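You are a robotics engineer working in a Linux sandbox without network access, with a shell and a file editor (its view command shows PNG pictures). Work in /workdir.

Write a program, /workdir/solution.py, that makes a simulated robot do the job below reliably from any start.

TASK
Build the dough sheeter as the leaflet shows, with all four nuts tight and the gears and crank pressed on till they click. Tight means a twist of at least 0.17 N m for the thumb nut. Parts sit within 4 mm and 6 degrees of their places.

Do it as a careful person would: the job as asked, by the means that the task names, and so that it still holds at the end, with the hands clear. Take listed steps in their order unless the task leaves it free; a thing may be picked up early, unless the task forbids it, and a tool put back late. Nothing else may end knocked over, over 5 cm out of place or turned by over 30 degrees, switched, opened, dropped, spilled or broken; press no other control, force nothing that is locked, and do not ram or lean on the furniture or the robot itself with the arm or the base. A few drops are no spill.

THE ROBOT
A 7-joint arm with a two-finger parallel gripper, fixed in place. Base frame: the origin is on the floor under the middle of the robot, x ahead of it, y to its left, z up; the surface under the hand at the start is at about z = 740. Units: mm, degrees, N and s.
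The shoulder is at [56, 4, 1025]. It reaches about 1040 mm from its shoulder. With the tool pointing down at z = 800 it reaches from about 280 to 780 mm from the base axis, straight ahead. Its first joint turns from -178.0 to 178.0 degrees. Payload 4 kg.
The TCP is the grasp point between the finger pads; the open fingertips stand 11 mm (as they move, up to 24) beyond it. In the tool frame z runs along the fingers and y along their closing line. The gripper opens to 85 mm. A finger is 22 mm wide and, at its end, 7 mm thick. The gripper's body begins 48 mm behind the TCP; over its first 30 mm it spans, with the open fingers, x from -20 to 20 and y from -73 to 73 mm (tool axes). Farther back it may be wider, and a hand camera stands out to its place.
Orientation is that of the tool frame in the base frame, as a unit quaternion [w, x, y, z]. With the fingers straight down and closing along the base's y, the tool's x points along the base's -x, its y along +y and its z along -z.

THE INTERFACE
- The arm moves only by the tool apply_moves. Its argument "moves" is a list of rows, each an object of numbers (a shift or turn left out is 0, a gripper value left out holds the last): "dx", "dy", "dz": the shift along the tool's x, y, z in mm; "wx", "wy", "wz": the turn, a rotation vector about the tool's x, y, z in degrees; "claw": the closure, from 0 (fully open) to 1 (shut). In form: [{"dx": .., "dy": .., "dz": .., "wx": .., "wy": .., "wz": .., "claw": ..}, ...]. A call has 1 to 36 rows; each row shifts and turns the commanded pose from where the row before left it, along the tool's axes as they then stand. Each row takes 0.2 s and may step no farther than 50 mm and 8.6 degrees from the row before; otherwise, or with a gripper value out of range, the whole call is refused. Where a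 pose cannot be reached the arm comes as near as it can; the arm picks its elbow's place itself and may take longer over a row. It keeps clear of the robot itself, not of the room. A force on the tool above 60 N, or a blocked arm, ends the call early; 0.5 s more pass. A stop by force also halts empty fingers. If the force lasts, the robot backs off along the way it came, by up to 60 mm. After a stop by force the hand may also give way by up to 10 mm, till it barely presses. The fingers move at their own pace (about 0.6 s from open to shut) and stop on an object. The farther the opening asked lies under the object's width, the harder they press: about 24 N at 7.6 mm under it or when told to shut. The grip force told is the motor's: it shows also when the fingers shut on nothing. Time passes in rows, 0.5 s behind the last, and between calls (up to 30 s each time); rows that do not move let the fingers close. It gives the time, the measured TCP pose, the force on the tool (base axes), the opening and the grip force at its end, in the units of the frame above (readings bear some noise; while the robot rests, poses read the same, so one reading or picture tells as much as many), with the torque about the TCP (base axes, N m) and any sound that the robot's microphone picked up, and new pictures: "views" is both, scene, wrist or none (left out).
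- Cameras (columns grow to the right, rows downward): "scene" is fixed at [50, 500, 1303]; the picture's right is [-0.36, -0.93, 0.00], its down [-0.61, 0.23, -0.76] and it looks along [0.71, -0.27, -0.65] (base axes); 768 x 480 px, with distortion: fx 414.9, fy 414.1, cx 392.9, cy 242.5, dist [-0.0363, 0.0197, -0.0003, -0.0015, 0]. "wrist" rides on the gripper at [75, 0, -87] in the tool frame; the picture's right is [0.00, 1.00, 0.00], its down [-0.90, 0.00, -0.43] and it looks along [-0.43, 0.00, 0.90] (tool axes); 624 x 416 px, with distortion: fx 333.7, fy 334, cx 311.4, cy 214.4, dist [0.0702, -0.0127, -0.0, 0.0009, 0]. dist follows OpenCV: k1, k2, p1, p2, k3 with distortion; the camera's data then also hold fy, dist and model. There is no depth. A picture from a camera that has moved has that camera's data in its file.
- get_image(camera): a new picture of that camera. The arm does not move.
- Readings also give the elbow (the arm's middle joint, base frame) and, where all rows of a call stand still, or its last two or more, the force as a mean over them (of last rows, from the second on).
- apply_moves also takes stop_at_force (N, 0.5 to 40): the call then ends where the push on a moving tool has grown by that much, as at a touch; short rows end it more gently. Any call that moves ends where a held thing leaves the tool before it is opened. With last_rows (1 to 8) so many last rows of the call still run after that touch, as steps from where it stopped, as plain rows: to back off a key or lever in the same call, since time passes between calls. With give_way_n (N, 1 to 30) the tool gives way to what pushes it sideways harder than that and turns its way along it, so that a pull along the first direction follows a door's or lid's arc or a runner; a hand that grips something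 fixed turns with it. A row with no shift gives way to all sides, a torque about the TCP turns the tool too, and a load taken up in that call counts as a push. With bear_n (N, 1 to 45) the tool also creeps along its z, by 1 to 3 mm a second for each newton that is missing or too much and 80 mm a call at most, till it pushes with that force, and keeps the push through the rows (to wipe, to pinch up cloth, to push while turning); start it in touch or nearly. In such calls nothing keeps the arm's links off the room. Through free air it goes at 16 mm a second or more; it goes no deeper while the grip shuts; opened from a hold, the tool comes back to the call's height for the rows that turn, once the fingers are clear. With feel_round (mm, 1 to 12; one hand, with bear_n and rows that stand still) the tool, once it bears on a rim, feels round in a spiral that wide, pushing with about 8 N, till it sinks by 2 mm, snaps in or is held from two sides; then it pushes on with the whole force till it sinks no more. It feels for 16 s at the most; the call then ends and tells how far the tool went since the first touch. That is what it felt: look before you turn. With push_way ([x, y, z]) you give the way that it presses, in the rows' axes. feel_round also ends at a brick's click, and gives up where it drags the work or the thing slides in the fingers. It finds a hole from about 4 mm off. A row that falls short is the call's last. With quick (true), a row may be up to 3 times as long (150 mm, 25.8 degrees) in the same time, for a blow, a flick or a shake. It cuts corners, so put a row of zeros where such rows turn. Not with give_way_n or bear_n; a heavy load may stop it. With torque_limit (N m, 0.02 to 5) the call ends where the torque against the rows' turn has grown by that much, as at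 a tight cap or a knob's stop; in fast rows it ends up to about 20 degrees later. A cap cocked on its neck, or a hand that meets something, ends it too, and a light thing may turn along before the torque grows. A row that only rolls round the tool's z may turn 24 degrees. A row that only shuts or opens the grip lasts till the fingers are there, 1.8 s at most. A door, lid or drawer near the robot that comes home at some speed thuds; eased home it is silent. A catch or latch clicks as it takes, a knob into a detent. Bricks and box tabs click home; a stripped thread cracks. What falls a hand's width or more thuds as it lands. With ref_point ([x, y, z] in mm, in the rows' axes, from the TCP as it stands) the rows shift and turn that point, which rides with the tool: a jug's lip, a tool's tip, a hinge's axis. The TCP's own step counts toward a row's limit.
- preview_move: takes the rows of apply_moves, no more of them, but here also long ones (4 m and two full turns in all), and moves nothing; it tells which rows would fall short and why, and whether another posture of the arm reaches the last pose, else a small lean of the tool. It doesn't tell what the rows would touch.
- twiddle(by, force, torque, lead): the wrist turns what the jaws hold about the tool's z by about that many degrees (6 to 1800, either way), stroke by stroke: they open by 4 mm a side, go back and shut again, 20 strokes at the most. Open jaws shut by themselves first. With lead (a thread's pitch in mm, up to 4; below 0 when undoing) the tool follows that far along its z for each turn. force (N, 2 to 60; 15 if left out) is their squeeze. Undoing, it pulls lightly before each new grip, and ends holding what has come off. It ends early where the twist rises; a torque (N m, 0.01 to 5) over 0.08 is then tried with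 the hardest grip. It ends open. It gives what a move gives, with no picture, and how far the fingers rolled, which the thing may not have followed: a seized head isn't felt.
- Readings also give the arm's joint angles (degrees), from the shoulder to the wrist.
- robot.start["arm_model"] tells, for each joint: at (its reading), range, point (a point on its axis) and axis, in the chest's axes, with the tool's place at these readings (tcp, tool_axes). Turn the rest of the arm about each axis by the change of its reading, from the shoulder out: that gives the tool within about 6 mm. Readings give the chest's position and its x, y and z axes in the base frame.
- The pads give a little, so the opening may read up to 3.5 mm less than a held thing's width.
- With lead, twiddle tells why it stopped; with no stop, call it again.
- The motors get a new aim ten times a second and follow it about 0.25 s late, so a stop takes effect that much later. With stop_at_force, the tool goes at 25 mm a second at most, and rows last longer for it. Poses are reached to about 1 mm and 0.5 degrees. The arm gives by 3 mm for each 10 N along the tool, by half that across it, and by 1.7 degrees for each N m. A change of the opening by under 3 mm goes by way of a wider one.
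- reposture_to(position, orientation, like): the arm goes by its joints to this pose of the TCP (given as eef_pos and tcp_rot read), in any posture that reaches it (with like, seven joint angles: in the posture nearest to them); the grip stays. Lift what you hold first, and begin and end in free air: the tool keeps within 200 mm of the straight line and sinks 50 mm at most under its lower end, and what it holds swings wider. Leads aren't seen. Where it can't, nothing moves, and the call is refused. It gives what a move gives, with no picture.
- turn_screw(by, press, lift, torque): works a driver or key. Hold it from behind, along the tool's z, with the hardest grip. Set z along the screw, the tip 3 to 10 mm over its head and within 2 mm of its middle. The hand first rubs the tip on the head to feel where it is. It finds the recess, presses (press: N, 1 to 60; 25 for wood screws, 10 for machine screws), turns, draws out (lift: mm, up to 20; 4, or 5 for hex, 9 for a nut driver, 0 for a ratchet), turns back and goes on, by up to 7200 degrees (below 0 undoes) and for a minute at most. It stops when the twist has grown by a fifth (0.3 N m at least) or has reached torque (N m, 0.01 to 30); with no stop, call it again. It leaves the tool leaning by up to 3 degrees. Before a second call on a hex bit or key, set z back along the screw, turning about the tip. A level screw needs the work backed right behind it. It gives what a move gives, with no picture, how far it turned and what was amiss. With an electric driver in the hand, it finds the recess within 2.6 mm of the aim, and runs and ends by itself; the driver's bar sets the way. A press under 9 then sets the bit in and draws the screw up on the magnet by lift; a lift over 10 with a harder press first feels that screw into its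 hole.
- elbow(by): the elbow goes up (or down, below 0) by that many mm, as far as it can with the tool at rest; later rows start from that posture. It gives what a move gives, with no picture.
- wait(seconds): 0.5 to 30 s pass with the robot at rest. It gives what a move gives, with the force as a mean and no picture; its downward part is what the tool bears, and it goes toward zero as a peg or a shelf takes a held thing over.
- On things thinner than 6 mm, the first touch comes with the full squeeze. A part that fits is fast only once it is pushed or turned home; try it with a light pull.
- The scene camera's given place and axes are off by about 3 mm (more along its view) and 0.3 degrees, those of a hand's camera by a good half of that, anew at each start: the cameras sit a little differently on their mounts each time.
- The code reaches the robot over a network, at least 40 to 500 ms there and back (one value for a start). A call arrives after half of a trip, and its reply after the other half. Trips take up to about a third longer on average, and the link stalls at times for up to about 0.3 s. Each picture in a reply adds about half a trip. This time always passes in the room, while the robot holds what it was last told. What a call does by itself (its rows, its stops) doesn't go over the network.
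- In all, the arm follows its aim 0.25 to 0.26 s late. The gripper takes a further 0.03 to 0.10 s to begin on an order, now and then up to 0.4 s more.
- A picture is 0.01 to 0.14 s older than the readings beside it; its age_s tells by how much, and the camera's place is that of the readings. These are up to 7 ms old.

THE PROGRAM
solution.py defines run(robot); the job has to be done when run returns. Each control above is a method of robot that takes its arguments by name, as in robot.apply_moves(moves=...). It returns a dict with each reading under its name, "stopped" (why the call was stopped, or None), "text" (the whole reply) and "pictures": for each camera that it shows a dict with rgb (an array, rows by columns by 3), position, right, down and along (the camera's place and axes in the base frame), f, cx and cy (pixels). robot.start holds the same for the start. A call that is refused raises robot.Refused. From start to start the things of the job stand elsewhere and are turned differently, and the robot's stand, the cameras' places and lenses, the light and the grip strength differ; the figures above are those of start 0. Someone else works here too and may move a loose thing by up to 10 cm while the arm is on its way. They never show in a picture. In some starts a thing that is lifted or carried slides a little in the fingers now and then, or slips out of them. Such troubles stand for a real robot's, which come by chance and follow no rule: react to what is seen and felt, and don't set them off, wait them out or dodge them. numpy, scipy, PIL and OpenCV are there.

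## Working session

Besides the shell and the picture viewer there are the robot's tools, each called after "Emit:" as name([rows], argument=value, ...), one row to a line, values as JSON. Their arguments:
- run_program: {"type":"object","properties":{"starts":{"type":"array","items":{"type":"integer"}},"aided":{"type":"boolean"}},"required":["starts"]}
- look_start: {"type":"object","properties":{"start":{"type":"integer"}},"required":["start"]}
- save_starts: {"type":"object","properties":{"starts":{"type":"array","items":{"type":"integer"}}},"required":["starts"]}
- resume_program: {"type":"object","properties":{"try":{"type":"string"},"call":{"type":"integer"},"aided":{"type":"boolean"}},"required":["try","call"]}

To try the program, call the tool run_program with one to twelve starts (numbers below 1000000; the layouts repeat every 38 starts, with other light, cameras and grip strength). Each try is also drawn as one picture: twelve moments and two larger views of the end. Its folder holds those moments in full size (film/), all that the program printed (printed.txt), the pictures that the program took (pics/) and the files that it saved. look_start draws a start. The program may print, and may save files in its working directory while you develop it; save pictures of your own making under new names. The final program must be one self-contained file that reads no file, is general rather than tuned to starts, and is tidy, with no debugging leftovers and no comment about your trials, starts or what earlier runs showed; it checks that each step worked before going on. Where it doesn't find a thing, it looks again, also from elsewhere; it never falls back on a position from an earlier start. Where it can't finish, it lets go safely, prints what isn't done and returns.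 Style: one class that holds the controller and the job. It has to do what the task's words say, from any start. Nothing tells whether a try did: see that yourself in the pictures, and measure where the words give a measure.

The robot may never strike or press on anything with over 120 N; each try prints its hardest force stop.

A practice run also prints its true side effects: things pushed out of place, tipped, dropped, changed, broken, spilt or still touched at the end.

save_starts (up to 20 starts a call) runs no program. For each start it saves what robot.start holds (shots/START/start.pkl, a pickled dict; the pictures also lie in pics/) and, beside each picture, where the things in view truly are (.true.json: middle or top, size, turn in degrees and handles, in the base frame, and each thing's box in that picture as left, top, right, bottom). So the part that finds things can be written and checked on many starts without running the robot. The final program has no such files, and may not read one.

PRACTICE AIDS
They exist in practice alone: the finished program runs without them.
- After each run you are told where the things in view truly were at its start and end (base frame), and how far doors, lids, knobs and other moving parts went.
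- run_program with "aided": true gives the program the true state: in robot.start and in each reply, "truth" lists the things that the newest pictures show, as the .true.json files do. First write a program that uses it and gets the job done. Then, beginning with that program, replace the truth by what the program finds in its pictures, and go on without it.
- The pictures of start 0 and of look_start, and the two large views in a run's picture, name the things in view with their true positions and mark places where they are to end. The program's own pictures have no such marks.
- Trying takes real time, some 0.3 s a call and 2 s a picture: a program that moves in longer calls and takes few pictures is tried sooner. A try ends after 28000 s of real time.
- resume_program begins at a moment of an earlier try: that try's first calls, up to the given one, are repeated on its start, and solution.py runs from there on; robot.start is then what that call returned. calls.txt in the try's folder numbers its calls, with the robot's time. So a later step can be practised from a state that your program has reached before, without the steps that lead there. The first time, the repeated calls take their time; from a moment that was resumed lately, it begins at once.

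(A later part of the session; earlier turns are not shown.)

```bash
cd /workdir; cat src/e_look.py
```

```text
    # Finding things

    def viewpoint(self, point, distance, twist, lean=0):
        """Pose of the tool from which the camera sees a point in the middle of its picture."""
        offset = point[:2] - self.shoulder[:2]
        T = at(yaw=np.degrees(np.arctan2(offset[1], offset[0]))) @ pose(turn=-lean * Y) @ at(yaw=twist) @ DOWN
        return self.reachable(pose(point - put(T @ self.camera, distance * Z)) @ T)

    def can_look(self, T):
        return self.strain(T) < np.inf and self.clear([T], 85, 15, self.pieces(), floor=60) and self.open_above(T, 85, self.pieces())

    def best_view(self, thing, view):
        """A new picture from the side that shows the most of a thing; `view` is any picture of the hand's camera."""
        def in_sight(T):
            sight = Item(**{**vars(view), 'pose': T @ self.camera, 'hand': [(fingers(85), T)]})
            return len(edges_of(sight, [piece(thing)], self.pieces(thing))[0])
        poses = [self.viewpoint(thing.pose[:3, 3], distance, twist) for distance in (230, 290) for twist in range(-150, 151, 30)]
        poses = [T for T in poses if self.can_look(T)]
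        if poses:
            self.travel(max(poses, key=lambda T: in_sight(T) * (1 - apart(T, self.aim)[1] / 900)))
        return self.view()

    def views_of(self, point, distance, twists):
        """Pictures of a point from those of several sides that the hand can get to."""
        views, radius = [], np.linalg.norm(point[:2] - self.shoulder[:2])
        for twist in sorted(twists, reverse=self.polar(self.aim)[5] > 0):
            for extra in (0, 60, 120):
                T = self.viewpoint(point, distance + extra, twist, np.clip((radius - 540) / 9, 0, 40))
                if self.can_look(T):
                    self.travel(T)
                    views.append(self.view())
                    break
        return views

    def views_of_base(self):
        return self.views_of(put(self.base.pose, (0, -15, 70)), 330, (-120, 0, 120))

    def sweep(self, radius, height, lean, azimuths):
        """Pictures from an arc round the arm, high over everything."""
        views = []
        for azimuth in azimuths:
            eye = at(*self.shoulder[:2], height, azimuth) @ pose((radius, 0, 0), -lean * Y) @ DOWN
            T = self.reachable(eye @ inv(self.camera))
            if self.table is None and not views:
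                self.reposture(T)
            self.travel(T)
            views.append(self.view())
        return views

    def missing(self):
        """Names of the parts that are neither on the table, as far as known, nor in the hand or the sheeter."""
        names = [s.name for s in self.steps]
        for thing in self.things:
            if thing.name in names:
                names.remove(thing.name)
        return names

    def add(self, views, names, ground, **options):
        """Takes note of those of the named things that the pictures show on a part of the table."""
        known = self.pieces(*(t for t in self.things if t.name == 'rack'))
        found = discover(views, ground, names, known, **options)
        self.things += [Item(name=name, pose=T, seated=False) for name, T, _ in found]
        if found: LOG('found', *(f'{n}:{T[:3, 3].round()}:{T[2, :3].round(2)}:{m:.2f}' for n, T, m in found)) #DEV
        return bool(found)

    def add_missing(self, views, ground, **options):
        """Looks for the missing parts in the pictures; the large ones first, as they hide the small ones."""
        for low, high in ((70, 999), (0, 50), (50, 70)):
            names = [n for n in self.missing() if (low <= KINDS[n].shape.radius < high) and n != 'crank' or n == 'crank' and low == 50]
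            self.add(views, names, ground, **options)

    def survey(self):
        """Finds the table, the leaflet, the base and all parts, and the camera's true place on the hand."""
        views = self.sweep(550, 1170, 0, range(-64, 100, 14))
        self.table = table_top(views)
        leaflet = leaflet_pose(views, self.table)
        if leaflet is not None:
            leaflet = fit(views, [(KINDS['leaflet'].shape, leaflet)], [], leaflet, LYING, (8, 6, 4, 3))[0] @ leaflet
            self.things.append(Item(name='leaflet', pose=leaflet, seated=False))
            x, y, _ = np.moveaxis(put(inv(leaflet), FLOOR), -1, 0)
            self.table[(abs(x) < 220) & (y > -4)] = 0
        if not self.add(views, ['base'], self.table):
            views += self.sweep(480, 1130, 15, range(85, -60, -14))
            if not self.add(views, ['base'], self.table):
                raise RuntimeError('the base is not in sight')
        self.base = self.things[-1]
        self.base.seated, self.last_seen = True, self.base.pose[:3, 3]
        views += self.views_of_base()
        self.correction = calibrate(views, [piece(self.base)])
        self.find_base(views)
        self.add(views, [n for n in self.missing() if 'roller' in n], self.table)
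        rollers = [t.pose[:3, 3] for t in self.things if 'roller' in t.name]
        if rollers:
            views += self.views_of(np.mean(rollers, axis=0), 300, (0,))
            self.things = [t for t in self.things if 'roller' not in t.name]
        self.add_missing(views, self.table)
        if self.missing():
            views += self.sweep(560, 1100, 22, range(85, -60, -18))
            self.add_missing(views, self.table)
        rollers = [t.pose for t in self.things if 'roller' in t.name]
        if len(rollers) == 2:
            self.things.append(Item(name='rack', pose=at(*(rollers[0] + rollers[1])[:2, 3] / 2, TABLE, yaw_of(rollers[0])), seated=False))
        self.correction = calibrate(views, [piece(t) for t in (self.base, *self.loose())])
        self.find_base(views)
        LOG('correction', self.correction[:3, 3], turn_of(self.correction), 'missing', self.missing()) #DEV

    def surroundings(self, *without):
        """All that can hide the given things, the part in the hand included."""
        return self.pieces(*without) + [(shape, self.tool() @ T) for shape, T in self.load()]

    def move_base(self, motion):
        for thing in self.built():
            thing.pose = motion @ thing.pose

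    def find_base(self, views):
        """Follows the base, and what is built on it, to where the pictures show it; gives how well they do, or 0."""
        best = 0.25, None
        for sigma, reaches, needed in (((2, 2, 0.01, 0.01, 0.01, 0.7), (5, 3, 2, 2, 2), 1), (LYING, (14, 10, 7, 5, 3, 2, 2), 600)):
            motion, found, seen = fit(views, [piece(t) for t in self.built()], self.surroundings(*self.built()), self.base.pose, sigma, reaches)
            LOG('base', (motion @ self.base.pose - self.base.pose)[:2, 3], f'{yaw_of(motion):.2f} found {found:.2f} of {seen:.0f}') #DEV
            found *= min(1, seen / needed) ** 0.5
            if found > best[0] + 0.07:
                best = found, motion
            if found > 0.45:
                break
        if best[1] is None:
            return 0
        self.move_base(best[1])
        return best[0]

    def regain_base(self):
        """Finds the base from several sides, also if it has been moved far or has lagged behind the hand that dragged it."""
        views, believed, options = self.views_of_base(), self.base.pose, []

        def places():
            for share in np.linspace(0, 1, int(np.linalg.norm(self.lag) / 14) + 1):
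                yield pose(-share * self.lag) @ believed
            for _, T, _ in discover(views, self.table, ['base'], self.pieces(*self.built()), least=0.15):
                yield T

        for place in places():
            self.move_base(place @ inv(self.base.pose))
            options.append((self.find_base(views), self.base.pose))
            if options[-1][0] > 0.45:
                break
        merit, place = max(options, key=lambda option: option[0])
        self.base_found = merit > 0.35 and apart(place, believed)[1] < 45
        self.move_base((place if self.base_found else believed) @ inv(self.base.pose))
        if not self.base_found:
            raise RuntimeError('the base is not in sight')
        self.lag = np.zeros(3)

    def find_again(self, part, views):
        """Whether the pictures show a loose part about where it is believed to be; its pose is refined if so."""
        kind, others, spot = KINDS[part.name], self.surroundings(part), pose(part.pose[:3, 3] * (1, 1, 0))
        options = [judge(views, kind, part.pose, others), *guesses(views, kind, inv(spot) @ part.pose, spot, [(0, -4, 4)], others)]
        merit, T = max(options, key=lambda option: option[0] - 0.03 * (option is not options[0]))
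        LOG('again', part.name, (T - part.pose)[:2, 3], f'{yaw_of(T @ inv(part.pose)):.2f} merit', np.array([o[0] for o in options])) #DEV
        if merit > 0.36:
            part.pose = T
        return merit > 0.36

    def forget(self, part):
        self.things = [t for t in self.things if t is not part]
        self.last_seen = part.pose[:3, 3]

    def lose(self):
        """Takes note that the part has left the hand."""
        self.held.pose = self.tool() @ self.grasp.grip
        self.forget(self.held)
        name, self.held = self.held.name, None
        raise RuntimeError(f'the {name} slipped out')

    def search(self):
        """Looks for the missing parts round the place where one was last seen, on the base, and all over the table."""
        point = np.r_[self.last_seen[:2], TABLE]
        LOG.dump(self, 'search') #DEV
        views = self.views_of(point, 360, (-70, 70))
        self.pick_out(views, self.table * (np.linalg.norm(FLOOR - point, axis=2) < 220))
        for sweep in ((550, 1170, 0, range(-64, 100, 14)), (560, 1100, 22, range(85, -60, -18))):
            if self.missing():
                views += self.sweep(*sweep)
                self.pick_out(views, self.table.copy())
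            if self.missing():
                around = self.views_of_base()
                self.find_base(around)
                self.pick_out(around + views, self.table * (np.linalg.norm(FLOOR - self.base.pose[:3, 3], axis=2) < 220))
                views += around

    def pick_out(self, views, ground):
        """Finds missing parts, however they lie, on a piece of ground, and makes sure of each from close by."""
        for point in self.ruled_out:
            ground[np.linalg.norm(FLOOR[..., :2] - point[:2], axis=2) < 25] = 0
        for _ in range(2):
            count = len(self.things)
            LOG.truth(self, self.missing()) #DEV
            self.add_missing(views, ground, tumbled=True)
            for thing in self.things[count:]:
                close = self.views_of(thing.pose[:3, 3], 230, (-60, 60))
                distance = np.linalg.norm(FLOOR[..., :2] - thing.pose[:2, 3], axis=2)
                if close:
                    self.things = [t for t in self.things if t is not thing]
                    around = ground * (distance < KINDS[thing.name].shape.radius + 30)
                    self.add(close, [thing.name], around, tumbled=True, least=0.34)
                ground[distance < 20] = 0
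```

```bash
cd /workdir; sed -n 1,300p src/f_job.py
```

```text
    # Choosing a grip

    def way(self, step):
        return self.base.pose[:3, :3] @ step.way

    def effort(self, T, lean):
        """Cost of holding the tool in a pose; infinite if it leans farther than allowed."""
        angle = np.degrees(np.arccos(np.clip(-T[2, 2], -1, 1)))
        return np.inf if angle > lean + 0.5 else angle / 10 + self.strain(T)

    def takings(self, name, place):
        """For each grip that the arm reaches on a part at a place, the ways to take it as (cost, a pose that looks the same)."""
        alike = place @ np.array(KINDS[name].same)
        for grip in KINDS[name].grips:
            ways = [(self.effort(T @ grip.pose, 53), T) for T in alike[(alike @ grip.pose)[:, 2, 2] < -0.6]]
            ways = [way for way in ways if way[0] < np.inf]
            if ways:
                yield grip, ways

    def mountings(self, step):
        """The grips, and the turns of the part, with which the arm reaches a step's seat; the easiest first."""
        options, back = [], pose(-self.way(step) * (step.travel + step.gap))
        for spin, grip in product(step.spins, KINDS[step.name].grips):
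            T = self.base.pose @ step.seat @ spin @ grip.pose
            if T[2, 2] < -0.6 and not grip.rough and self.effort(T, step.lean) < np.inf:
                options.append(Item(cost=grip.cost + 1.5 * self.effort(T, step.lean) + self.strain(back @ T), grip=grip, spin=spin))
        return sorted((option for option in options if option.cost < np.inf), key=lambda option: option.cost)

    def can_take(self, part, place, grip):
        """The opening with which the hand can come down to a grip on a part at a place; None if it cannot."""
        T, own, others = place @ grip.pose, [(KINDS[part.name].shape, place)], self.pieces(part)
        for room, margin in ((16, 3), (9, 3), (6, 1.5))[:2 + grip.rough] if self.clear([T], grip.width, 2, others) else ():
            path = [T, T @ at(z=-20), T @ at(z=-45)]
            if self.clear(path, grip.width + room, margin, others) and self.clear(path, grip.width + room, 1, own):
                return min(grip.width + room, 85) if self.can_approach(T, grip.width + room, others + own) else None
        return None

    def can_mount(self, step, spin, grip, things, leeway=0):
        """How far short of the seat the hand has to let go with a grip; None if the things keep it from mounting the part so.

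        A roller gives way along its axis, so a part that snaps on to it needs room beyond its seat.
        """
        T, way = self.base.pose @ step.seat @ spin @ grip.pose, self.way(step)
        for short in range(0, step.short + 1, 2):
            last = pose(way * (2.5 * step.snaps - short)) @ T
            if self.clear([last, pose(-way * 12) @ last, last @ at(z=-35)], grip.width + 7 - 2 * leeway, max(1.5 - leeway, 0.01), things):
                load, first = [(KINDS[step.name].shape, inv(grip.pose))], pose(-way * (step.travel + step.gap)) @ T
                free = leeway or self.open_above(first, grip.width, things, load) and self.clear([self.hover(last, [95])], 85, 3, things)
                return short if free else None
        return None

    def plan(self, part, step):
        """The easiest grip with which a part can be both taken and mounted."""
        ways = {id(grip): found for grip, found in self.takings(part.name, part.pose)}
        options = [(mounting.cost + cost, mounting, T) for mounting in self.mountings(step) for cost, T in ways.get(id(mounting.grip), ())]
        shorts, openings = {}, {}
        for _, mounting, T in sorted(options, key=lambda option: option[0]):
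            grip, key = mounting.grip, (id(mounting.grip), id(T))
            if id(mounting) not in shorts:
                shorts[id(mounting)] = self.can_mount(step, mounting.spin, grip, self.pieces(part))
            if shorts[id(mounting)] is not None:
                if key not in openings:
                    openings[key] = self.can_take(part, T, grip)
                if openings[key]:
                    return Item(**vars(grip), opening=openings[key], same=inv(part.pose) @ T, spin=mounting.spin, short=shorts[id(mounting)])
        return None

    def comfort(self, part):
        """Map over FLOOR of how good a place is for a part: open, within easy reach and away from the sheeter."""
        room = room_in(self.table * (1 - footprints(self.pieces(part)))) - KINDS[part.name].shape.radius
        radius = np.linalg.norm(FLOOR[..., :2] - self.shoulder[:2], axis=2)
        yard = np.linalg.norm(FLOOR - put(self.base.pose, (40, 0, 0)), axis=2)
        return np.minimum(room, 70) - np.maximum(abs(radius - 480), 80) / 2 + np.minimum(yard, 300) / 4, room

    def free_spots(self, part):
        """Good places on the table for a part, the best first."""
        merit, room = self.comfort(part)
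        merit = np.where(room < 10, -np.inf, merit - np.linalg.norm(FLOOR - part.pose[:3, 3], axis=2) / 15)
        for _ in range(4):
            if merit.max() > -np.inf:
                spot = FLOOR.reshape(-1, 3)[merit.argmax()]
                merit[np.linalg.norm(FLOOR - spot, axis=2) < 80] = -np.inf
                yield spot

    def regrips(self, part, place, ladder):
        """Grips that can take a part from a place and set it down as on a rung of the ladder, each with its rung."""
        takings = list(self.takings(part.name, place))
        for rank, rest in ladder:
            fitting = [(grip, ways) for grip, ways in takings
                       if (rest @ grip.pose)[2, 2] < -0.6 and self.clear([at(z=TABLE) @ rest @ grip.pose], grip.width + 9, 1, [])]
            options = [(grip.cost + cost + 3 * (rest @ grip.pose)[2, 2], grip, T) for grip, ways in fitting for cost, T in ways]
            for _, grip, T in sorted(options, key=lambda option: option[0]):
                opening = self.can_take(part, T, grip)
                if opening:
                    yield Item(**vars(grip), opening=opening, same=inv(place) @ T), (rank, rest)

    def plan_place(self, part, grip, rung, spots, dead_ends):
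        """A place at one of the spots where the hand can set a part down as on a rung, and from where it can go on to a better one."""
        rank, rest = rung
        better = [other for other in KINDS[part.name].ladder if other[0] < rank]
        for spot in spots:
            places = [(self.strain(T @ grip.pose), T) for T in (at(*spot, yaw) @ rest for yaw in range(0, 360, 20))]
            for strain, place in sorted(places, key=lambda option: option[0]):
                if strain < np.inf and place.tobytes() not in dead_ends and self.can_take(part, place, grip):
                    if not better or any(self.regrips(part, place, better)):
                        return place
                    dead_ends.add(place.tobytes())
        return None

    def plan_shift(self, part):
        """A grip and a place to set a part down so that it stands upright within easy reach, or comes nearer to that."""
        spots, dead_ends = list(self.free_spots(part)), set()
        for grasp, rung in self.regrips(part, part.pose, KINDS[part.name].ladder):
            grasp.place = self.plan_place(part, grasp, rung, spots, dead_ends)
            if grasp.place is not None:
                return grasp
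        return None

    def pushing_poses(self, part, way):
        """Poses in which the shut fingers stand just behind a part that is to slide along a way; the most upright first."""
        skin = put(part.pose, KINDS[part.name].shape.skin)
        foot = np.r_[put(part.pose, KINDS[part.name].shape.bulk).mean(0)[:2], skin[:, 2].min()]
        leans = [np.zeros(3)] + [put(at(yaw=yaw), slope * way) for slope in (0.35, 0.75, 1.3) for yaw in range(0, 360, 45)]
        for lean, across in product(leans, (way, -way, cross(Z, way), cross(way, Z))):
            T = frame(foot, lean - Z, across) @ at(z=-fingertip(0))
            T = at(z=foot[2] + 3 - put(T, fingers(0).skin)[:, 2].min()) @ T
            for back in range(16, 130, 8) if self.strain(T) < np.inf else ():
                start = pose(-back * way) @ T
                if clearance([(fingers(0), start), (fingers(0), start @ at(z=-25))], [piece(part)], 4) >= 4:
                    yield start
                    break

    def plan_nudge(self, part):
        """The pose from which the shut fingers can slide a part to a better place, and their shift."""
        shape, others, merit = KINDS[part.name].shape, self.pieces(part), self.comfort(part)[0]
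        middle, edge = put(part.pose, shape.bulk).mean(0), room_in(self.table)
        for distance, obstacles in ((65, others), (30, others), (50, self.pieces(*self.loose()))):
            ways = [way for way in (put(at(yaw=yaw), X) for yaw in range(0, 360, 15)) if edge[cell(middle + distance * way)] > 45]
            for way in sorted(ways, key=lambda way: -merit[cell(middle + 70 * way)]):
                if clearance([(shape, pose(way * distance * s + 3 * Z) @ part.pose) for s in (0.3, 0.65, 1)], obstacles, 0.5) < 0.5:
                    continue
                for T in self.pushing_poses(part, way):
                    path = [pose(way * s) @ T for s in np.linspace(0, distance + 8, 5)]
                    if (self.strain(T) + self.strain(path[-1]) < np.inf and self.clear([T, T @ at(z=-20), T @ at(z=-45)], 0, 3, others)
                            and self.clear(path + [path[-1] @ at(z=-40)], 0, 2, obstacles)
                            and self.can_approach(T, 0, self.pieces()) and self.can_approach(path[-1], 0, others)):
                        return T, way * (distance + 8)
        return None

    # Taking and setting down

    def take(self, part, choose):
        """Looks at a part from close above, grips it as `choose` plans, and lifts it."""
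        for _ in range(3):
            grasp, before = choose(), part.pose
            if grasp is None:
                raise RuntimeError(f'there is no grip on the {part.name}')
            self.travel(self.hover(part.pose @ grasp.same @ grasp.pose))
            view = self.view()
            plain = self.find_again(part, [view])
            LOG.picture('take', view, [piece(part)], self.pieces(part)) #DEV
            if not plain:
                if not self.find_again(part, [view, self.best_view(part, view)]):
                    self.forget(part)
                    raise RuntimeError(f'the {part.name} is not where it was')
                self.travel(self.hover(part.pose @ grasp.same @ grasp.pose))
            if apart(before, part.pose)[0] < 3:
                break
        part.pose = grasp.origin = part.pose @ grasp.same
        self.close_on(part, grasp)
        self.glide(self.reachable(at(z=24) @ self.aim), 12)

    def close_on(self, part, grasp):
        """Comes down from just above a part and grips it."""
        goal = part.pose @ grasp.pose
        LOG('grasp', part.name, self.polar(goal), 'opening', grasp.opening, grasp.pose[:3, 3]) #DEV
        above = np.clip(fingertip(grasp.width) - put(inv(grasp.pose), KINDS[part.name].shape.skin)[:, 2].min() + 8, 20, 45)
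        self.set_width(grasp.opening)
        self.glide(goal @ at(z=-above), 25)
        self.settle(goal @ at(z=-above), 1.5)
        blocked = self.glide(goal, 5, stop_at_force=10) and apart(goal, self.tool())[0] > 2.5
        if not blocked:
            self.set_width(0)
        if blocked or not -4.5 < self.width() - grasp.width < 3 or self.width() < 1:
            self.set_width(grasp.opening)
            self.back_off()
            raise RuntimeError(f'the fingers missed the {part.name}')
        grasp.grip = inv(self.tool()) @ part.pose
        grasp.grip[1, 3] = inv(grasp.pose)[1, 3]
        self.held, self.grasp = part, grasp

    def let_go(self, room):
        self.relax()
        if self.held:
            self.held.pose, self.held = self.tool() @ self.grasp.grip, None
        self.set_width(min(self.grasp.width + room, 85))

    def set_down(self, place):
        part, goal = self.held, place @ inv(self.grasp.grip)
        self.travel(self.reachable(at(z=26) @ goal))
        self.glide(at(z=12) @ goal, 5, stop_at_force=4)
        self.glide(at(z=-6) @ goal, 1.5, stop_at_force=4)
        self.let_go(9)
        part.pose = place
        self.back_off()

    def put_away(self):
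        """Sets the part in the hand down on the table."""
        part, grip = self.held, Item(pose=inv(self.grasp.grip), width=self.grasp.width, rough=False)
        part.pose = self.tool() @ self.grasp.grip
        spots = list(self.free_spots(part))
        for rung in KINDS[part.name].ladder:
            place = self.plan_place(part, grip, rung, spots, set()) if (rung[1] @ grip.pose)[2, 2] < -0.55 else None
            if place is not None:
                return self.set_down(place)
        self.set_down(self.grasp.origin)

    def nudge(self, part, start, shift):
        """Slides a part along with the shut fingers, and looks where it has gone."""
        LOG('nudge', part.name, self.polar(start), shift) #DEV
        self.travel(self.hover(start))
        self.set_width(0)
        self.glide(start @ at(z=-45), 25)
        if not self.glide(start, 5, stop_at_force=6):
            self.push(unit(shift), np.linalg.norm(shift), 5, 10)
            self.glide(pose(-4 * unit(shift)) @ self.aim, 5)
        self.back_off()
        self.forget(part)
        self.search()

    def shift(self, part):
        """Gets a part to a better place, or else a neighbour that may keep the fingers from it."""
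        near = [t for t in self.loose() if clearance([piece(t)], [piece(part)], 75) < 75]
        for thing in sorted(near, key=lambda t: apart(t.pose, part.pose)[0])[:3]:
            if self.plan_shift(thing):
                self.take(thing, lambda: self.plan_shift(thing))
                return self.set_down(self.grasp.place)
            nudge = self.plan_nudge(thing)
            if nudge:
                return self.nudge(thing, *nudge)
        self.forget(part)
        self.ruled_out.append(self.last_seen)
        raise RuntimeError(f'there is no grip on the {part.name}')

    # Making room

    def mounting(self, step):
        """The easiest mounting that the things which cannot be moved allow."""
        fixed = self.pieces(*self.loose())
        return next((m for m in self.mountings(step) if self.can_mount(step, m.spin, m.grip, fixed) is not None), None)

    def make_room(self, part, step):
        """Does one thing towards a part's being mountable: moves what is in the way, the sheeter, or the part itself."""
        mounting = self.mounting(step)
        if mounting is None:
            shift = self.plan_drag()
            swept = [(KINDS['base'].shape, pose(share * shift) @ self.base.pose) for share in (0.5, 1)]
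            blocking = [t for t in self.loose() if clearance(swept, [piece(t)], 15) < 15]
            return self.shift(blocking[0]) if blocking else self.drag(shift)
        blocking = [t for t in self.loose() if t is not part and self.can_mount(step, mounting.spin, mounting.grip, [piece(t)]) is None]
        self.shift(blocking[0] if blocking else part)

    def plan_drag(self):
        """The shortest shift of the sheeter on the table that gives the hand room for the steps that are left."""
        fixed, shape = self.pieces(*self.built(), *self.loose()), KINDS['base'].shape
        for distance, angle in product((10, 30, 55, 85, 120, 160), (180, 135, 225, 90, 270)):
            way = put(at(yaw=yaw_of(self.base.pose) + angle), X)
            end = pose(way * (distance + 12)) @ self.base.pose
            if self.table[cell(put(end, shape.skin))].all() and clearance([(shape, end)], fixed, 8) >= 8:
                self.move_base(pose(way * distance))
                roomy = all(self.mounting(step) for step in self.steps if not step.part)
                self.move_base(pose(-way * distance))
                if roomy:
                    return way * (distance + 12)
        raise RuntimeError('there is no room round the sheeter')

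    def drag(self, shift):
        """Slides the sheeter over the table by a firm part ahead of its middle, with a finger behind that part."""
        LOG('drag', shift) #DEV
        options, capped = [], sum(t.name == 'cap bar' for t in self.built()) == 2
        for handle in self.built():
            if handle.name not in ('base', 'cheek') + ('cap bar', 'steel roller') * capped:
                continue
            for grip, ways in self.takings(handle.name, handle.pose):
                for cost, T in ways:
                    tool = T @ grip.pose
                    ahead, aside = (put(tool, 12 * Z) - put(self.base.pose, -25 * Y)) @ np.c_[unit(shift), cross(Z, unit(shift))]
                    cost += grip.cost + self.strain(pose(shift) @ tool) + abs(aside) / 10 - ahead / 40 - 20 * abs(tool[:3, 1] @ unit(shift))
                    options.append((cost, handle, grip, T))
        for cost, handle, grip, T in sorted(options, key=lambda option: option[0]):
            opening = cost < np.inf and not grip.rough and self.can_take(handle, T, grip)
            if opening:
                break
        else:
            raise RuntimeError('there is no grip on the sheeter')
        self.travel(self.hover(T @ grip.pose))
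        self.base_found = False
        self.close_on(Item(name=handle.name, pose=T), Item(**vars(grip), opening=opening))
        self.held, start = None, self.tool()
```

```bash
cd /workdir; sed -n 301,600p src/f_job.py; cat src/z_dev.py
```

```text
        for _ in range(2):
            rest = shift - (self.tool() - start)[:3, 3] * (1, 1, 0)
            if np.linalg.norm(rest) > 4:
                self.push(unit(rest), np.linalg.norm(rest), 4, 40)
        self.relax()
        self.lag = (self.tool() - start)[:3, 3] * (1, 1, 0)
        self.move_base(pose(self.lag))
        self.set_width(opening)
        self.back_off()
        self.regain_base()

    # Mounting

    def find_in_hand(self, view):
        """Measures how the part sits between the fingers; tells whether it has slid."""
        shape, tool, others = KINDS[self.held.name].shape, self.tool(), self.pieces()
        T, pivot, sag = tool @ self.grasp.grip, tool @ at(z=12), 1.5 * (self.grasp.width < 6)
        motion, found, usual = fit([view], [(shape, T)], others, pivot, (1, 0.5, 0.15, 0.1 + sag, 0.15, 0.3), (5, 3, 2, 2))
        options = [(found + 0.09, motion @ T)]
        LOG('in hand', (inv(pivot) @ motion @ pivot)[:3, 3], turn_of(inv(pivot) @ motion @ pivot), f'found {found:.2f}') #DEV
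        pitched = [pivot @ pose(turn=pitch * Y) @ inv(pivot) @ T for pitch in range(-24, 25, 3)]
        for guess in (T, scan([view], shape, pitched, grid(12, 1.5)[:, (0, 2, 1)] @ tool[:3, :3].T, 3)[0]):
            motion, found, seen = fit([view], [(shape, guess)], others, pivot, (3, 0.5, 3, 0.3 + sag, 3, 0.5), (10, 6, 4, 3, 2, 2))
            options.append((found * min(1, seen / (usual + 1)) ** 0.5 - apart(T, motion @ guess)[1] / 200, motion @ guess))
            m = inv(pivot) @ motion @ guess @ inv(T) @ pivot; LOG('  wide', m[:3, 3], turn_of(m), f'found {found:.2f} merit {options[-1][0]:.2f}') #DEV
        best = max(options, key=lambda option: option[0])[1]
        LOG.picture('hand', view, [(shape, best)] + [piece(t) for t in self.built()], []) #DEV
        self.grasp.grip = inv(tool) @ best
        distance, angle = apart(best, options[0][1])
        return distance > 2 or angle > 2

    def seat(self, step):
        return self.base.pose @ step.seat @ self.grasp.spin

    def locate_seat(self, step, view):
        """The part's seat in the room, as the part that receives it really sits."""
        in_place = self.find_base([view])
        seat = self.seat(step)
        host = min((t for t in self.built() if t.name == step.host), key=lambda t: apart(t.pose, seat)[0])
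        mouth = seat[:3, 3] + self.way(step) * ((KINDS[step.name].shape.skin @ step.way).max() - step.travel)
        motion, found, seen = fit([view], [piece(host)], self.surroundings(host), pose(mouth),
                                  (0.7, 0.7, 0.4 if step.snaps else 0.02, 0.02, 0.02, 0.3), (3, 2, 2), 45)
        LOG('host', host.name, (inv(seat) @ motion @ seat)[:3, 3], turn_of(motion), f'found {found:.2f} of {seen:.0f}') #DEV
        if not in_place and found < 0.3:
            self.base_found = False
            raise RuntimeError('the base is not where it was')
        return motion @ seat

    def remaining(self, step, seat):
        """How far the part in the hand still is from its seat."""
        return (seat - self.tool() @ self.grasp.grip)[:3, 3] @ self.way(step)

    def line_up(self, step):
        """Brings the part in the hand just before its host, and gives its seat in the room."""
        back = -self.way(step)
        for _ in range(3):
            goal = pose(back * (step.travel + step.gap)) @ self.seat(step) @ inv(self.grasp.grip)
            if apart(goal, self.aim)[0] > 4:
                self.travel(goal)
            view = self.view()
            LOG.dump(self, 'hand') #DEV
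            if not self.find_in_hand(view):
                break
            LOG('TROUBLE', 'slid') #DEV
            self.grasp.short = self.can_mount(step, self.grasp.spin, Item(pose=inv(self.grasp.grip), width=self.grasp.width), self.pieces(), 3)
            if self.grasp.short is None or self.strain(self.seat(step) @ inv(self.grasp.grip)) == np.inf:
                raise RuntimeError(f'the {step.name} has slid too far in the fingers')
        seat = self.locate_seat(step, view)
        goal = pose(back * (step.travel + 3)) @ seat @ inv(self.grasp.grip)
        self.glide(goal, 10, stop_at_force=10)
        self.settle(goal)
        return seat

    def insert(self, step, seat):
        """Slides the part in the hand to its seat by touch; tells whether it got as far as the hand can bring it."""
        way, clicks = self.way(step), self.clicks
        enough = max(self.grasp.short, step.thread) + 2
        if self.push(way, 10, 1.5, 7) and self.remaining(step, seat) > max(step.travel - 4.5, enough):
            self.bear(way, [self.aim] * 3, feel_round=3)
        LOG('entered', self.remaining(step, seat) - step.travel) #DEV
        if self.remaining(step, seat) > enough + 7:
            self.push(way, self.remaining(step, seat) - enough - 3, 5, 10)
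        for force in (7, 10, 13):
            if not step.thread or self.remaining(step, seat) > enough:
                self.push(way, self.remaining(step, seat) + 1.5 + force / 2, 1.5, force)
            LOG('seated', self.remaining(step, seat), (inv(seat) @ self.tool() @ self.grasp.grip)[:3, 3]) #DEV
            if self.clicks > clicks if step.snaps else self.remaining(step, seat) < enough:
                return True
            self.relax()
            if force == 7 and not step.snaps:
                self.wiggle(way)
            elif self.remaining(step, seat) > step.travel - 4.5:
                break
        return False

    def bear(self, way, poses, **options):
        """Moves through poses while pressing the part in the hand along a way."""
        self.send(poses, bear_n=8, push_way=(way @ self.aim[:3, :3]).tolist(), **options)
        self.relax()

    def wiggle(self, way):
        """Moves the part in the hand round in small circles, turning it to and fro and pressing it, so that a corner that rests on a rim slips in."""
        axes = frame(self.aim[:3, 3], way, self.aim[:3, 1])
        turns = [(np.interp(row, (1, 5, 31, 35), (0, 1, 1, 0)), row * np.pi / 7) for row in range(36)]
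        moves = [at(3 * size * np.cos(phase), 3 * size * np.sin(phase), 0, 1.8 * size * np.sin(0.6 * phase)) for size, phase in turns]
        self.bear(way, [axes @ move @ inv(axes) @ self.aim for move in moves])

    def twist(self, seat, squeeze, torque):
        """Turns a nut on by a few strokes with the hand centred on it; tells whether the twist rose to the torque."""
        centred = at(z=2) @ seat @ self.grasp.pose
        start = frame(centred[:3, 3], centred[:3, 2], self.aim[:3, 1])
        turn = self.reply['joint angles'][6] - 75
        self.send([start @ at(yaw=turn * share) for share in np.linspace(0, 1, int(abs(turn) / 22) + 2)])
        self.reply = self.robot.twiddle(by=150, force=squeeze, torque=torque, lead=1)
        self.aim = self.tool()
        LOG.move(self, 0, None, dict(torque=torque)) #DEV
        return 'torque asked for' in self.reply['text']

    def tighten(self, seat):
        """Runs a nut down its rod till the twist is well over tight, then gives it a firm last turn; tells whether it got tight."""
        tight = any(self.twist(seat, 15 if count < 16 else 60, 1.5 * TIGHT) for count in range(24))
        if tight and not self.twist(seat, 60, 2.6 * TIGHT):
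            self.twist(seat, 60, 2.6 * TIGHT)
        return tight

    def weigh_seat(self, step, part, views):
        """How well the pictures show a part on the way to its seat, and how far short of it."""
        kind, way, others = KINDS[part.name], self.way(step), self.pieces(part)
        if step.snaps:
            part.pose = scan(views, kind.shape, [part.pose @ turn for turn in turns(X, 5)], np.zeros((1, 3)), 3)[0]
        best = -1, 0
        for short in np.arange(0, step.travel, 4):
            T = pose(-way * short) @ part.pose
            motion, found, seen = fit(views, [(kind.shape, T)], others, T, np.r_[0.5 + 1.5 * abs(way @ T[:3, :3]), 0.7, 0.7, 0.7], (4, 3, 2, 2))
            merit = found * likeness(views, kind, motion @ T, others)
            if merit > best[0] + 0.05:
                best = merit, (part.pose - motion @ T)[:3, 3] @ way
                LOG('check', part.name, f'{best[1]:.1f} found {found:.2f} {merit:.2f} of {seen:.0f}') #DEV
            if best[0] > 0.5:
                break
        if best[0] < 0.65 and step.travel < 10:
            motion, found, _ = fit(views, [(kind.shape, part.pose)], others, part.pose, (1, 1, 4, 3, 3, 1), (12, 9, 6, 4, 3, 2, 2))
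            LOG('tilted', (motion @ part.pose - part.pose)[:3, 3], turn_of(motion), found) #DEV
            if found > best[0] + 0.1:
                best = found, (put(part.pose, kind.shape.skin) - put(motion @ part.pose, kind.shape.skin)).dot(way).max() - 1.5
        return best

    def inspect(self, step, part, least):
        """How far short of its seat the pictures show a part that was let go; None if they do not show it with the least merit."""
        views = [self.view()]
        self.find_base(views)
        merit, short = self.weigh_seat(step, part, views)
        if merit < 0.45 or short > 3:
            views.append(self.best_view(part, views[0]))
            self.find_base(views)
            merit, short = self.weigh_seat(step, part, views)
        LOG.picture('check', views[-1], [piece(part)], self.pieces(part)) #DEV
        return short if merit > least else None

    def enter(self, step):
        """Brings the part in the hand to its seat, backing out and trying again if it sticks; gives the seat and whether it felt home."""
        for attempt in range(4):
            seat = self.line_up(step)
            home = self.insert(step, seat)
            deep = self.remaining(step, seat) < max(step.travel - 9 if attempt else 0, min(step.travel - 6, 6)) and not step.snaps
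            if home or deep or self.push(-self.way(step), step.travel + step.gap - self.remaining(step, seat), 4, 12):
                return seat, home
            LOG('TROUBLE', 'stuck') #DEV
        self.base_found = False
        raise RuntimeError(f'the {step.name} does not go in')

    def secure(self, step, part, seat, home):
        """Lets a part go and looks whether it sits in its place; if it is short of that, takes it again and presses it on."""
        for attempt in range(4):
            in_hand = self.held is not None
            self.let_go(7)
            part.pose = seat
            tight = not step.thread or in_hand and self.tighten(seat)
            self.back_off()
            short = self.inspect(step, part, 0.3 if in_hand else 0.45)
            if short is not None and short < (4.5 if home else 3 + attempt / 2) and tight:
                return True
            if short is None or attempt == 3:
                return False
            LOG('TROUBLE', f'short {short:.1f}') #DEV
            seat, way = self.seat(step), self.way(step)
            part.pose = pose(-way * max(short, self.grasp.short)) @ seat
            self.travel(self.hover(part.pose @ self.grasp.pose))
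            with suppress(RuntimeError):
                self.close_on(part, self.grasp)
                if not step.snaps and not step.thread:
                    self.wiggle(way)
                self.push(way, short + 5, 1.5, 14)

    def mount(self, step):
        """Puts the part in the hand in its place, and makes sure that it is there; one that slips out on its way in may have got there."""
        part = self.held
        try:
            seat, home = self.enter(step)
        except RuntimeError:
            seat, home = self.seat(step), False
            if self.held or np.linalg.norm(cross((part.pose - seat)[:3, 3], self.way(step))) > 12:
                raise
        self.forget(part)
        self.things.append(part)
        part.seated = True
        try:
            step.part = part if self.secure(step, part, seat, home) else None
        finally:
            self.forget(part)
            if step.part:
                self.things.append(part)
            elif self.held:
                self.let_go(7)
                self.back_off()
        if not step.part:
            raise RuntimeError(f'the {step.name} is not in its place')

    # The job

    def build(self, step):
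        """Works at a step till it is done, putting right what goes wrong on the way."""
        troubles = []
        for _ in range(16):
            try:
                if self.held:
                    self.put_away()
                if not self.base_found:
                    self.regain_base()
                if step.name in self.missing() or troubles and self.missing():
                    self.search()
                parts = [t for t in self.loose() if t.name == step.name]
                if not parts:
                    raise RuntimeError(f'no {step.name} is in sight')
                part = min(parts, key=lambda t: apart(t.pose, self.base.pose @ step.seat)[0])
                if self.plan(part, step):
                    self.take(part, lambda: self.plan(part, step))
                    self.mount(step)
                    return
                self.make_room(part, step)
            except (RuntimeError, ValueError, self.robot.Refused) as error:
                LOG('TROUBLE', error if type(error) is RuntimeError else traceback.format_exc()[-700:]) #DEV
                troubles.append(str(error))
                if troubles.count(str(error)) > 3:
                    raise RuntimeError(error) from error
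        raise RuntimeError(f'the {step.name} cannot be brought to its place')

    def finish(self):
        """Sets down what is still held and takes the hand clear."""
        if self.held:
            try:
                self.put_away()
            except RuntimeError:
                self.push(-Z, self.aim[2, 3] - TABLE, 5, 5)
                self.let_go(12)
        self.glide(self.reachable(at(z=max(20, 1080 - self.aim[2, 3])) @ self.aim), 25)

    def run(self):
        try:
            if not LOG.resume(self): #DEV
                self.survey()
            for step in self.steps:
                LOG.save(self, step) #DEV
                if 'truth' in self.robot.start and (step.name in SKIP or str(LOG.i) in SKIP) or step.part: continue #DEV
                self.build(step)
            LOG.final(self) #DEV
        except (RuntimeError, self.robot.Refused) as trouble:
            print(f'Stopped, as {trouble}. Not mounted:', ', '.join(step.name for step in self.steps if not step.part))
        self.finish()


def run(robot):
    Sheeter(robot).run()


import pickle, time, traceback, base64, zlib
from PIL import Image
np.set_printoptions(suppress=True, precision=2, linewidth=200)
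class Log:
    def __init__(s): s.f=None;s.calls=0;s.n=0;s.t0=time.time();s.me=None;s.said=[];s.i=-1
    def __call__(s,*a):
        if s.f is None: s.f=open('log.txt','w')
        print(f"[{s.calls} {s.me.reply['time'] if s.me else 0:.0f}s {time.time()-s.t0:.0f}r]",*[x.replace('\n',' | ') if isinstance(x,str) else x for x in a],file=s.f,flush=True)
        if a[0]=='TROUBLE': s.said.append(f'{s.i}:{str(a[1])[-60:]}'.replace('the ',''))
    def move(s,me,n,width,o):
        r=me.reply;e=me.tool();known=('time','eef_pos','tcp_rot','force','mean force','moment','gripper_width','finger_force','joint angles','elbow','joints allow','chest')
        extra=' | '.join(l for l in r['text'].split('\n') if not l.startswith(known))
        extra=extra.replace('the force on the tool changed by as much as was asked','FORCE').replace("the commanded pose now lies on the row's line, as far along as the tool got",'')
        o=' '.join(f'{k[:4]}={v}' for k,v in o.items() if k!='push_way')
        s('   mv',n,'' if width is None else f'w{width:.0f}',o or '',e[:3,3].round(1),'e',(e-me.aim)[:3,3].round(1),f'{apart(e,me.aim)[1]:.1f}','F',r['force'],'M',r['moment'],'w',r['gripper_width'],'q',[round(r['joint angles'][i]) for i in(2,3,4,5,6)],extra)
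    def picture(s,tag,v,pieces,others):
        im=cv2.resize(np.uint8(v.rgb),None,fx=1.5,fy=1.5,interpolation=cv2.INTER_CUBIC)
        P,_=edges_of(v,list(pieces),list(others))
        for p in (project(v,put(inv(v.pose),P))+.5)*1.5-.5: cv2.circle(im,(int(p[0]*16),int(p[1]*16)),12,(0,255,0),-1,cv2.LINE_AA,4)
        Image.fromarray(im).save(f'v{s.calls:03d}_{s.i:02d}_{tag}.jpg',quality=88)
    def dump(s,me,tag):
        pickle.dump((s.calls,{k:v for k,v in vars(me).items() if k not in('robot','steps','table','reply')},{k:v for k,v in me.reply.items() if k!='pictures'}),open(f'd{s.calls:03d}_{s.i:02d}_{tag}.pkl','wb'))
    def truth(s,me,names):
        L=me.reply.get('truth');L=L if isinstance(L,list) else (L or {}).get('things',[])
        if L and me.last_seen is not None and s.i>=0: s('truth',*(f"{t['name'][-12:]}:{t['centre']}:y{t['yaw']}:t{t['tilt']}" for t in L if any(n in t['name'] for n in names)))
    def final(s,me):
        s.i=20;s('STEP 20 end')
        for v in me.views_of(put(me.base.pose,(60,-20,80)),300,(-120,0,120)): s.picture('end',v,[piece(t) for t in me.built()],[])
    def save(s,me,st):
        s.i=i=[k for k,t in enumerate(me.steps) if t is st][0]
        if me.steps[i].part: return
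        s('STEP',i,me.steps[i].name)
        pickle.dump((s.calls,{k:v for k,v in vars(me).items() if k not in('robot','reply','steps')},[t.part for t in me.steps]),open(f'state{i:02d}.pkl','wb'))
        if i>=STOP: raise SystemExit
    def resume(s,me):
        if not STATE: return False
        s.calls,d,parts=pickle.loads(zlib.decompress(base64.b64decode(STATE)));vars(me).update(d)
        for t,p in zip(me.steps,parts): t.part=p
        return True
LOG=Log()
class Counted:
    def __init__(s,r): s.r=r;s.start=r.start;s.Refused=r.Refused;s.dropped=set();s.rng=np.random.default_rng(int(r.start['pictures']['wrist']['rgb'].sum()))
    def __getattr__(s,k):
        f=getattr(s.r,k)
        def g(**kw):
            me=LOG.me
            if DROP and 'truth' in s.start and k=='apply_moves' and me.held and len(kw)==1 and len(kw['moves'])>11 and LOG.i not in s.dropped:
                s.dropped.add(LOG.i)
                if s.rng.random()<DROP*(2.5 if LOG.i in(12,19) else 1.5 if LOG.i>15 else 1):
                    m=[dict(r) for r in kw['moves']];j=int(s.rng.integers(1,len(m)-5));m[j]['claw']=max(0,1-(me.grasp.width+14)/85);m[j+3]['claw']=1.0;kw=dict(moves=m);LOG('TESTDROP',j,len(m))
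            o=f(**kw);LOG.calls+=1
            return o
        return g
def run(robot):
    if STATE and 'wrist' not in (robot.start.get('pictures') or {}) or STATE and 'arm_model' not in robot.start:
        me=Sheeter.__new__(Sheeter);me.robot=Counted(robot);me.reply=robot.start;me.steps=leaflet_steps()
    else: me=Sheeter(Counted(robot))
    LOG.me=me
    try:
        if 'experiment' in globals(): LOG.resume(me);experiment(me)
        else: me.run()
    except SystemExit: pass
    except Exception: LOG(traceback.format_exc());print(traceback.format_exc()[-250:])
    print('step',LOG.i,'real',round(time.time()-LOG.t0),'; '.join(LOG.said)[-300:])
```

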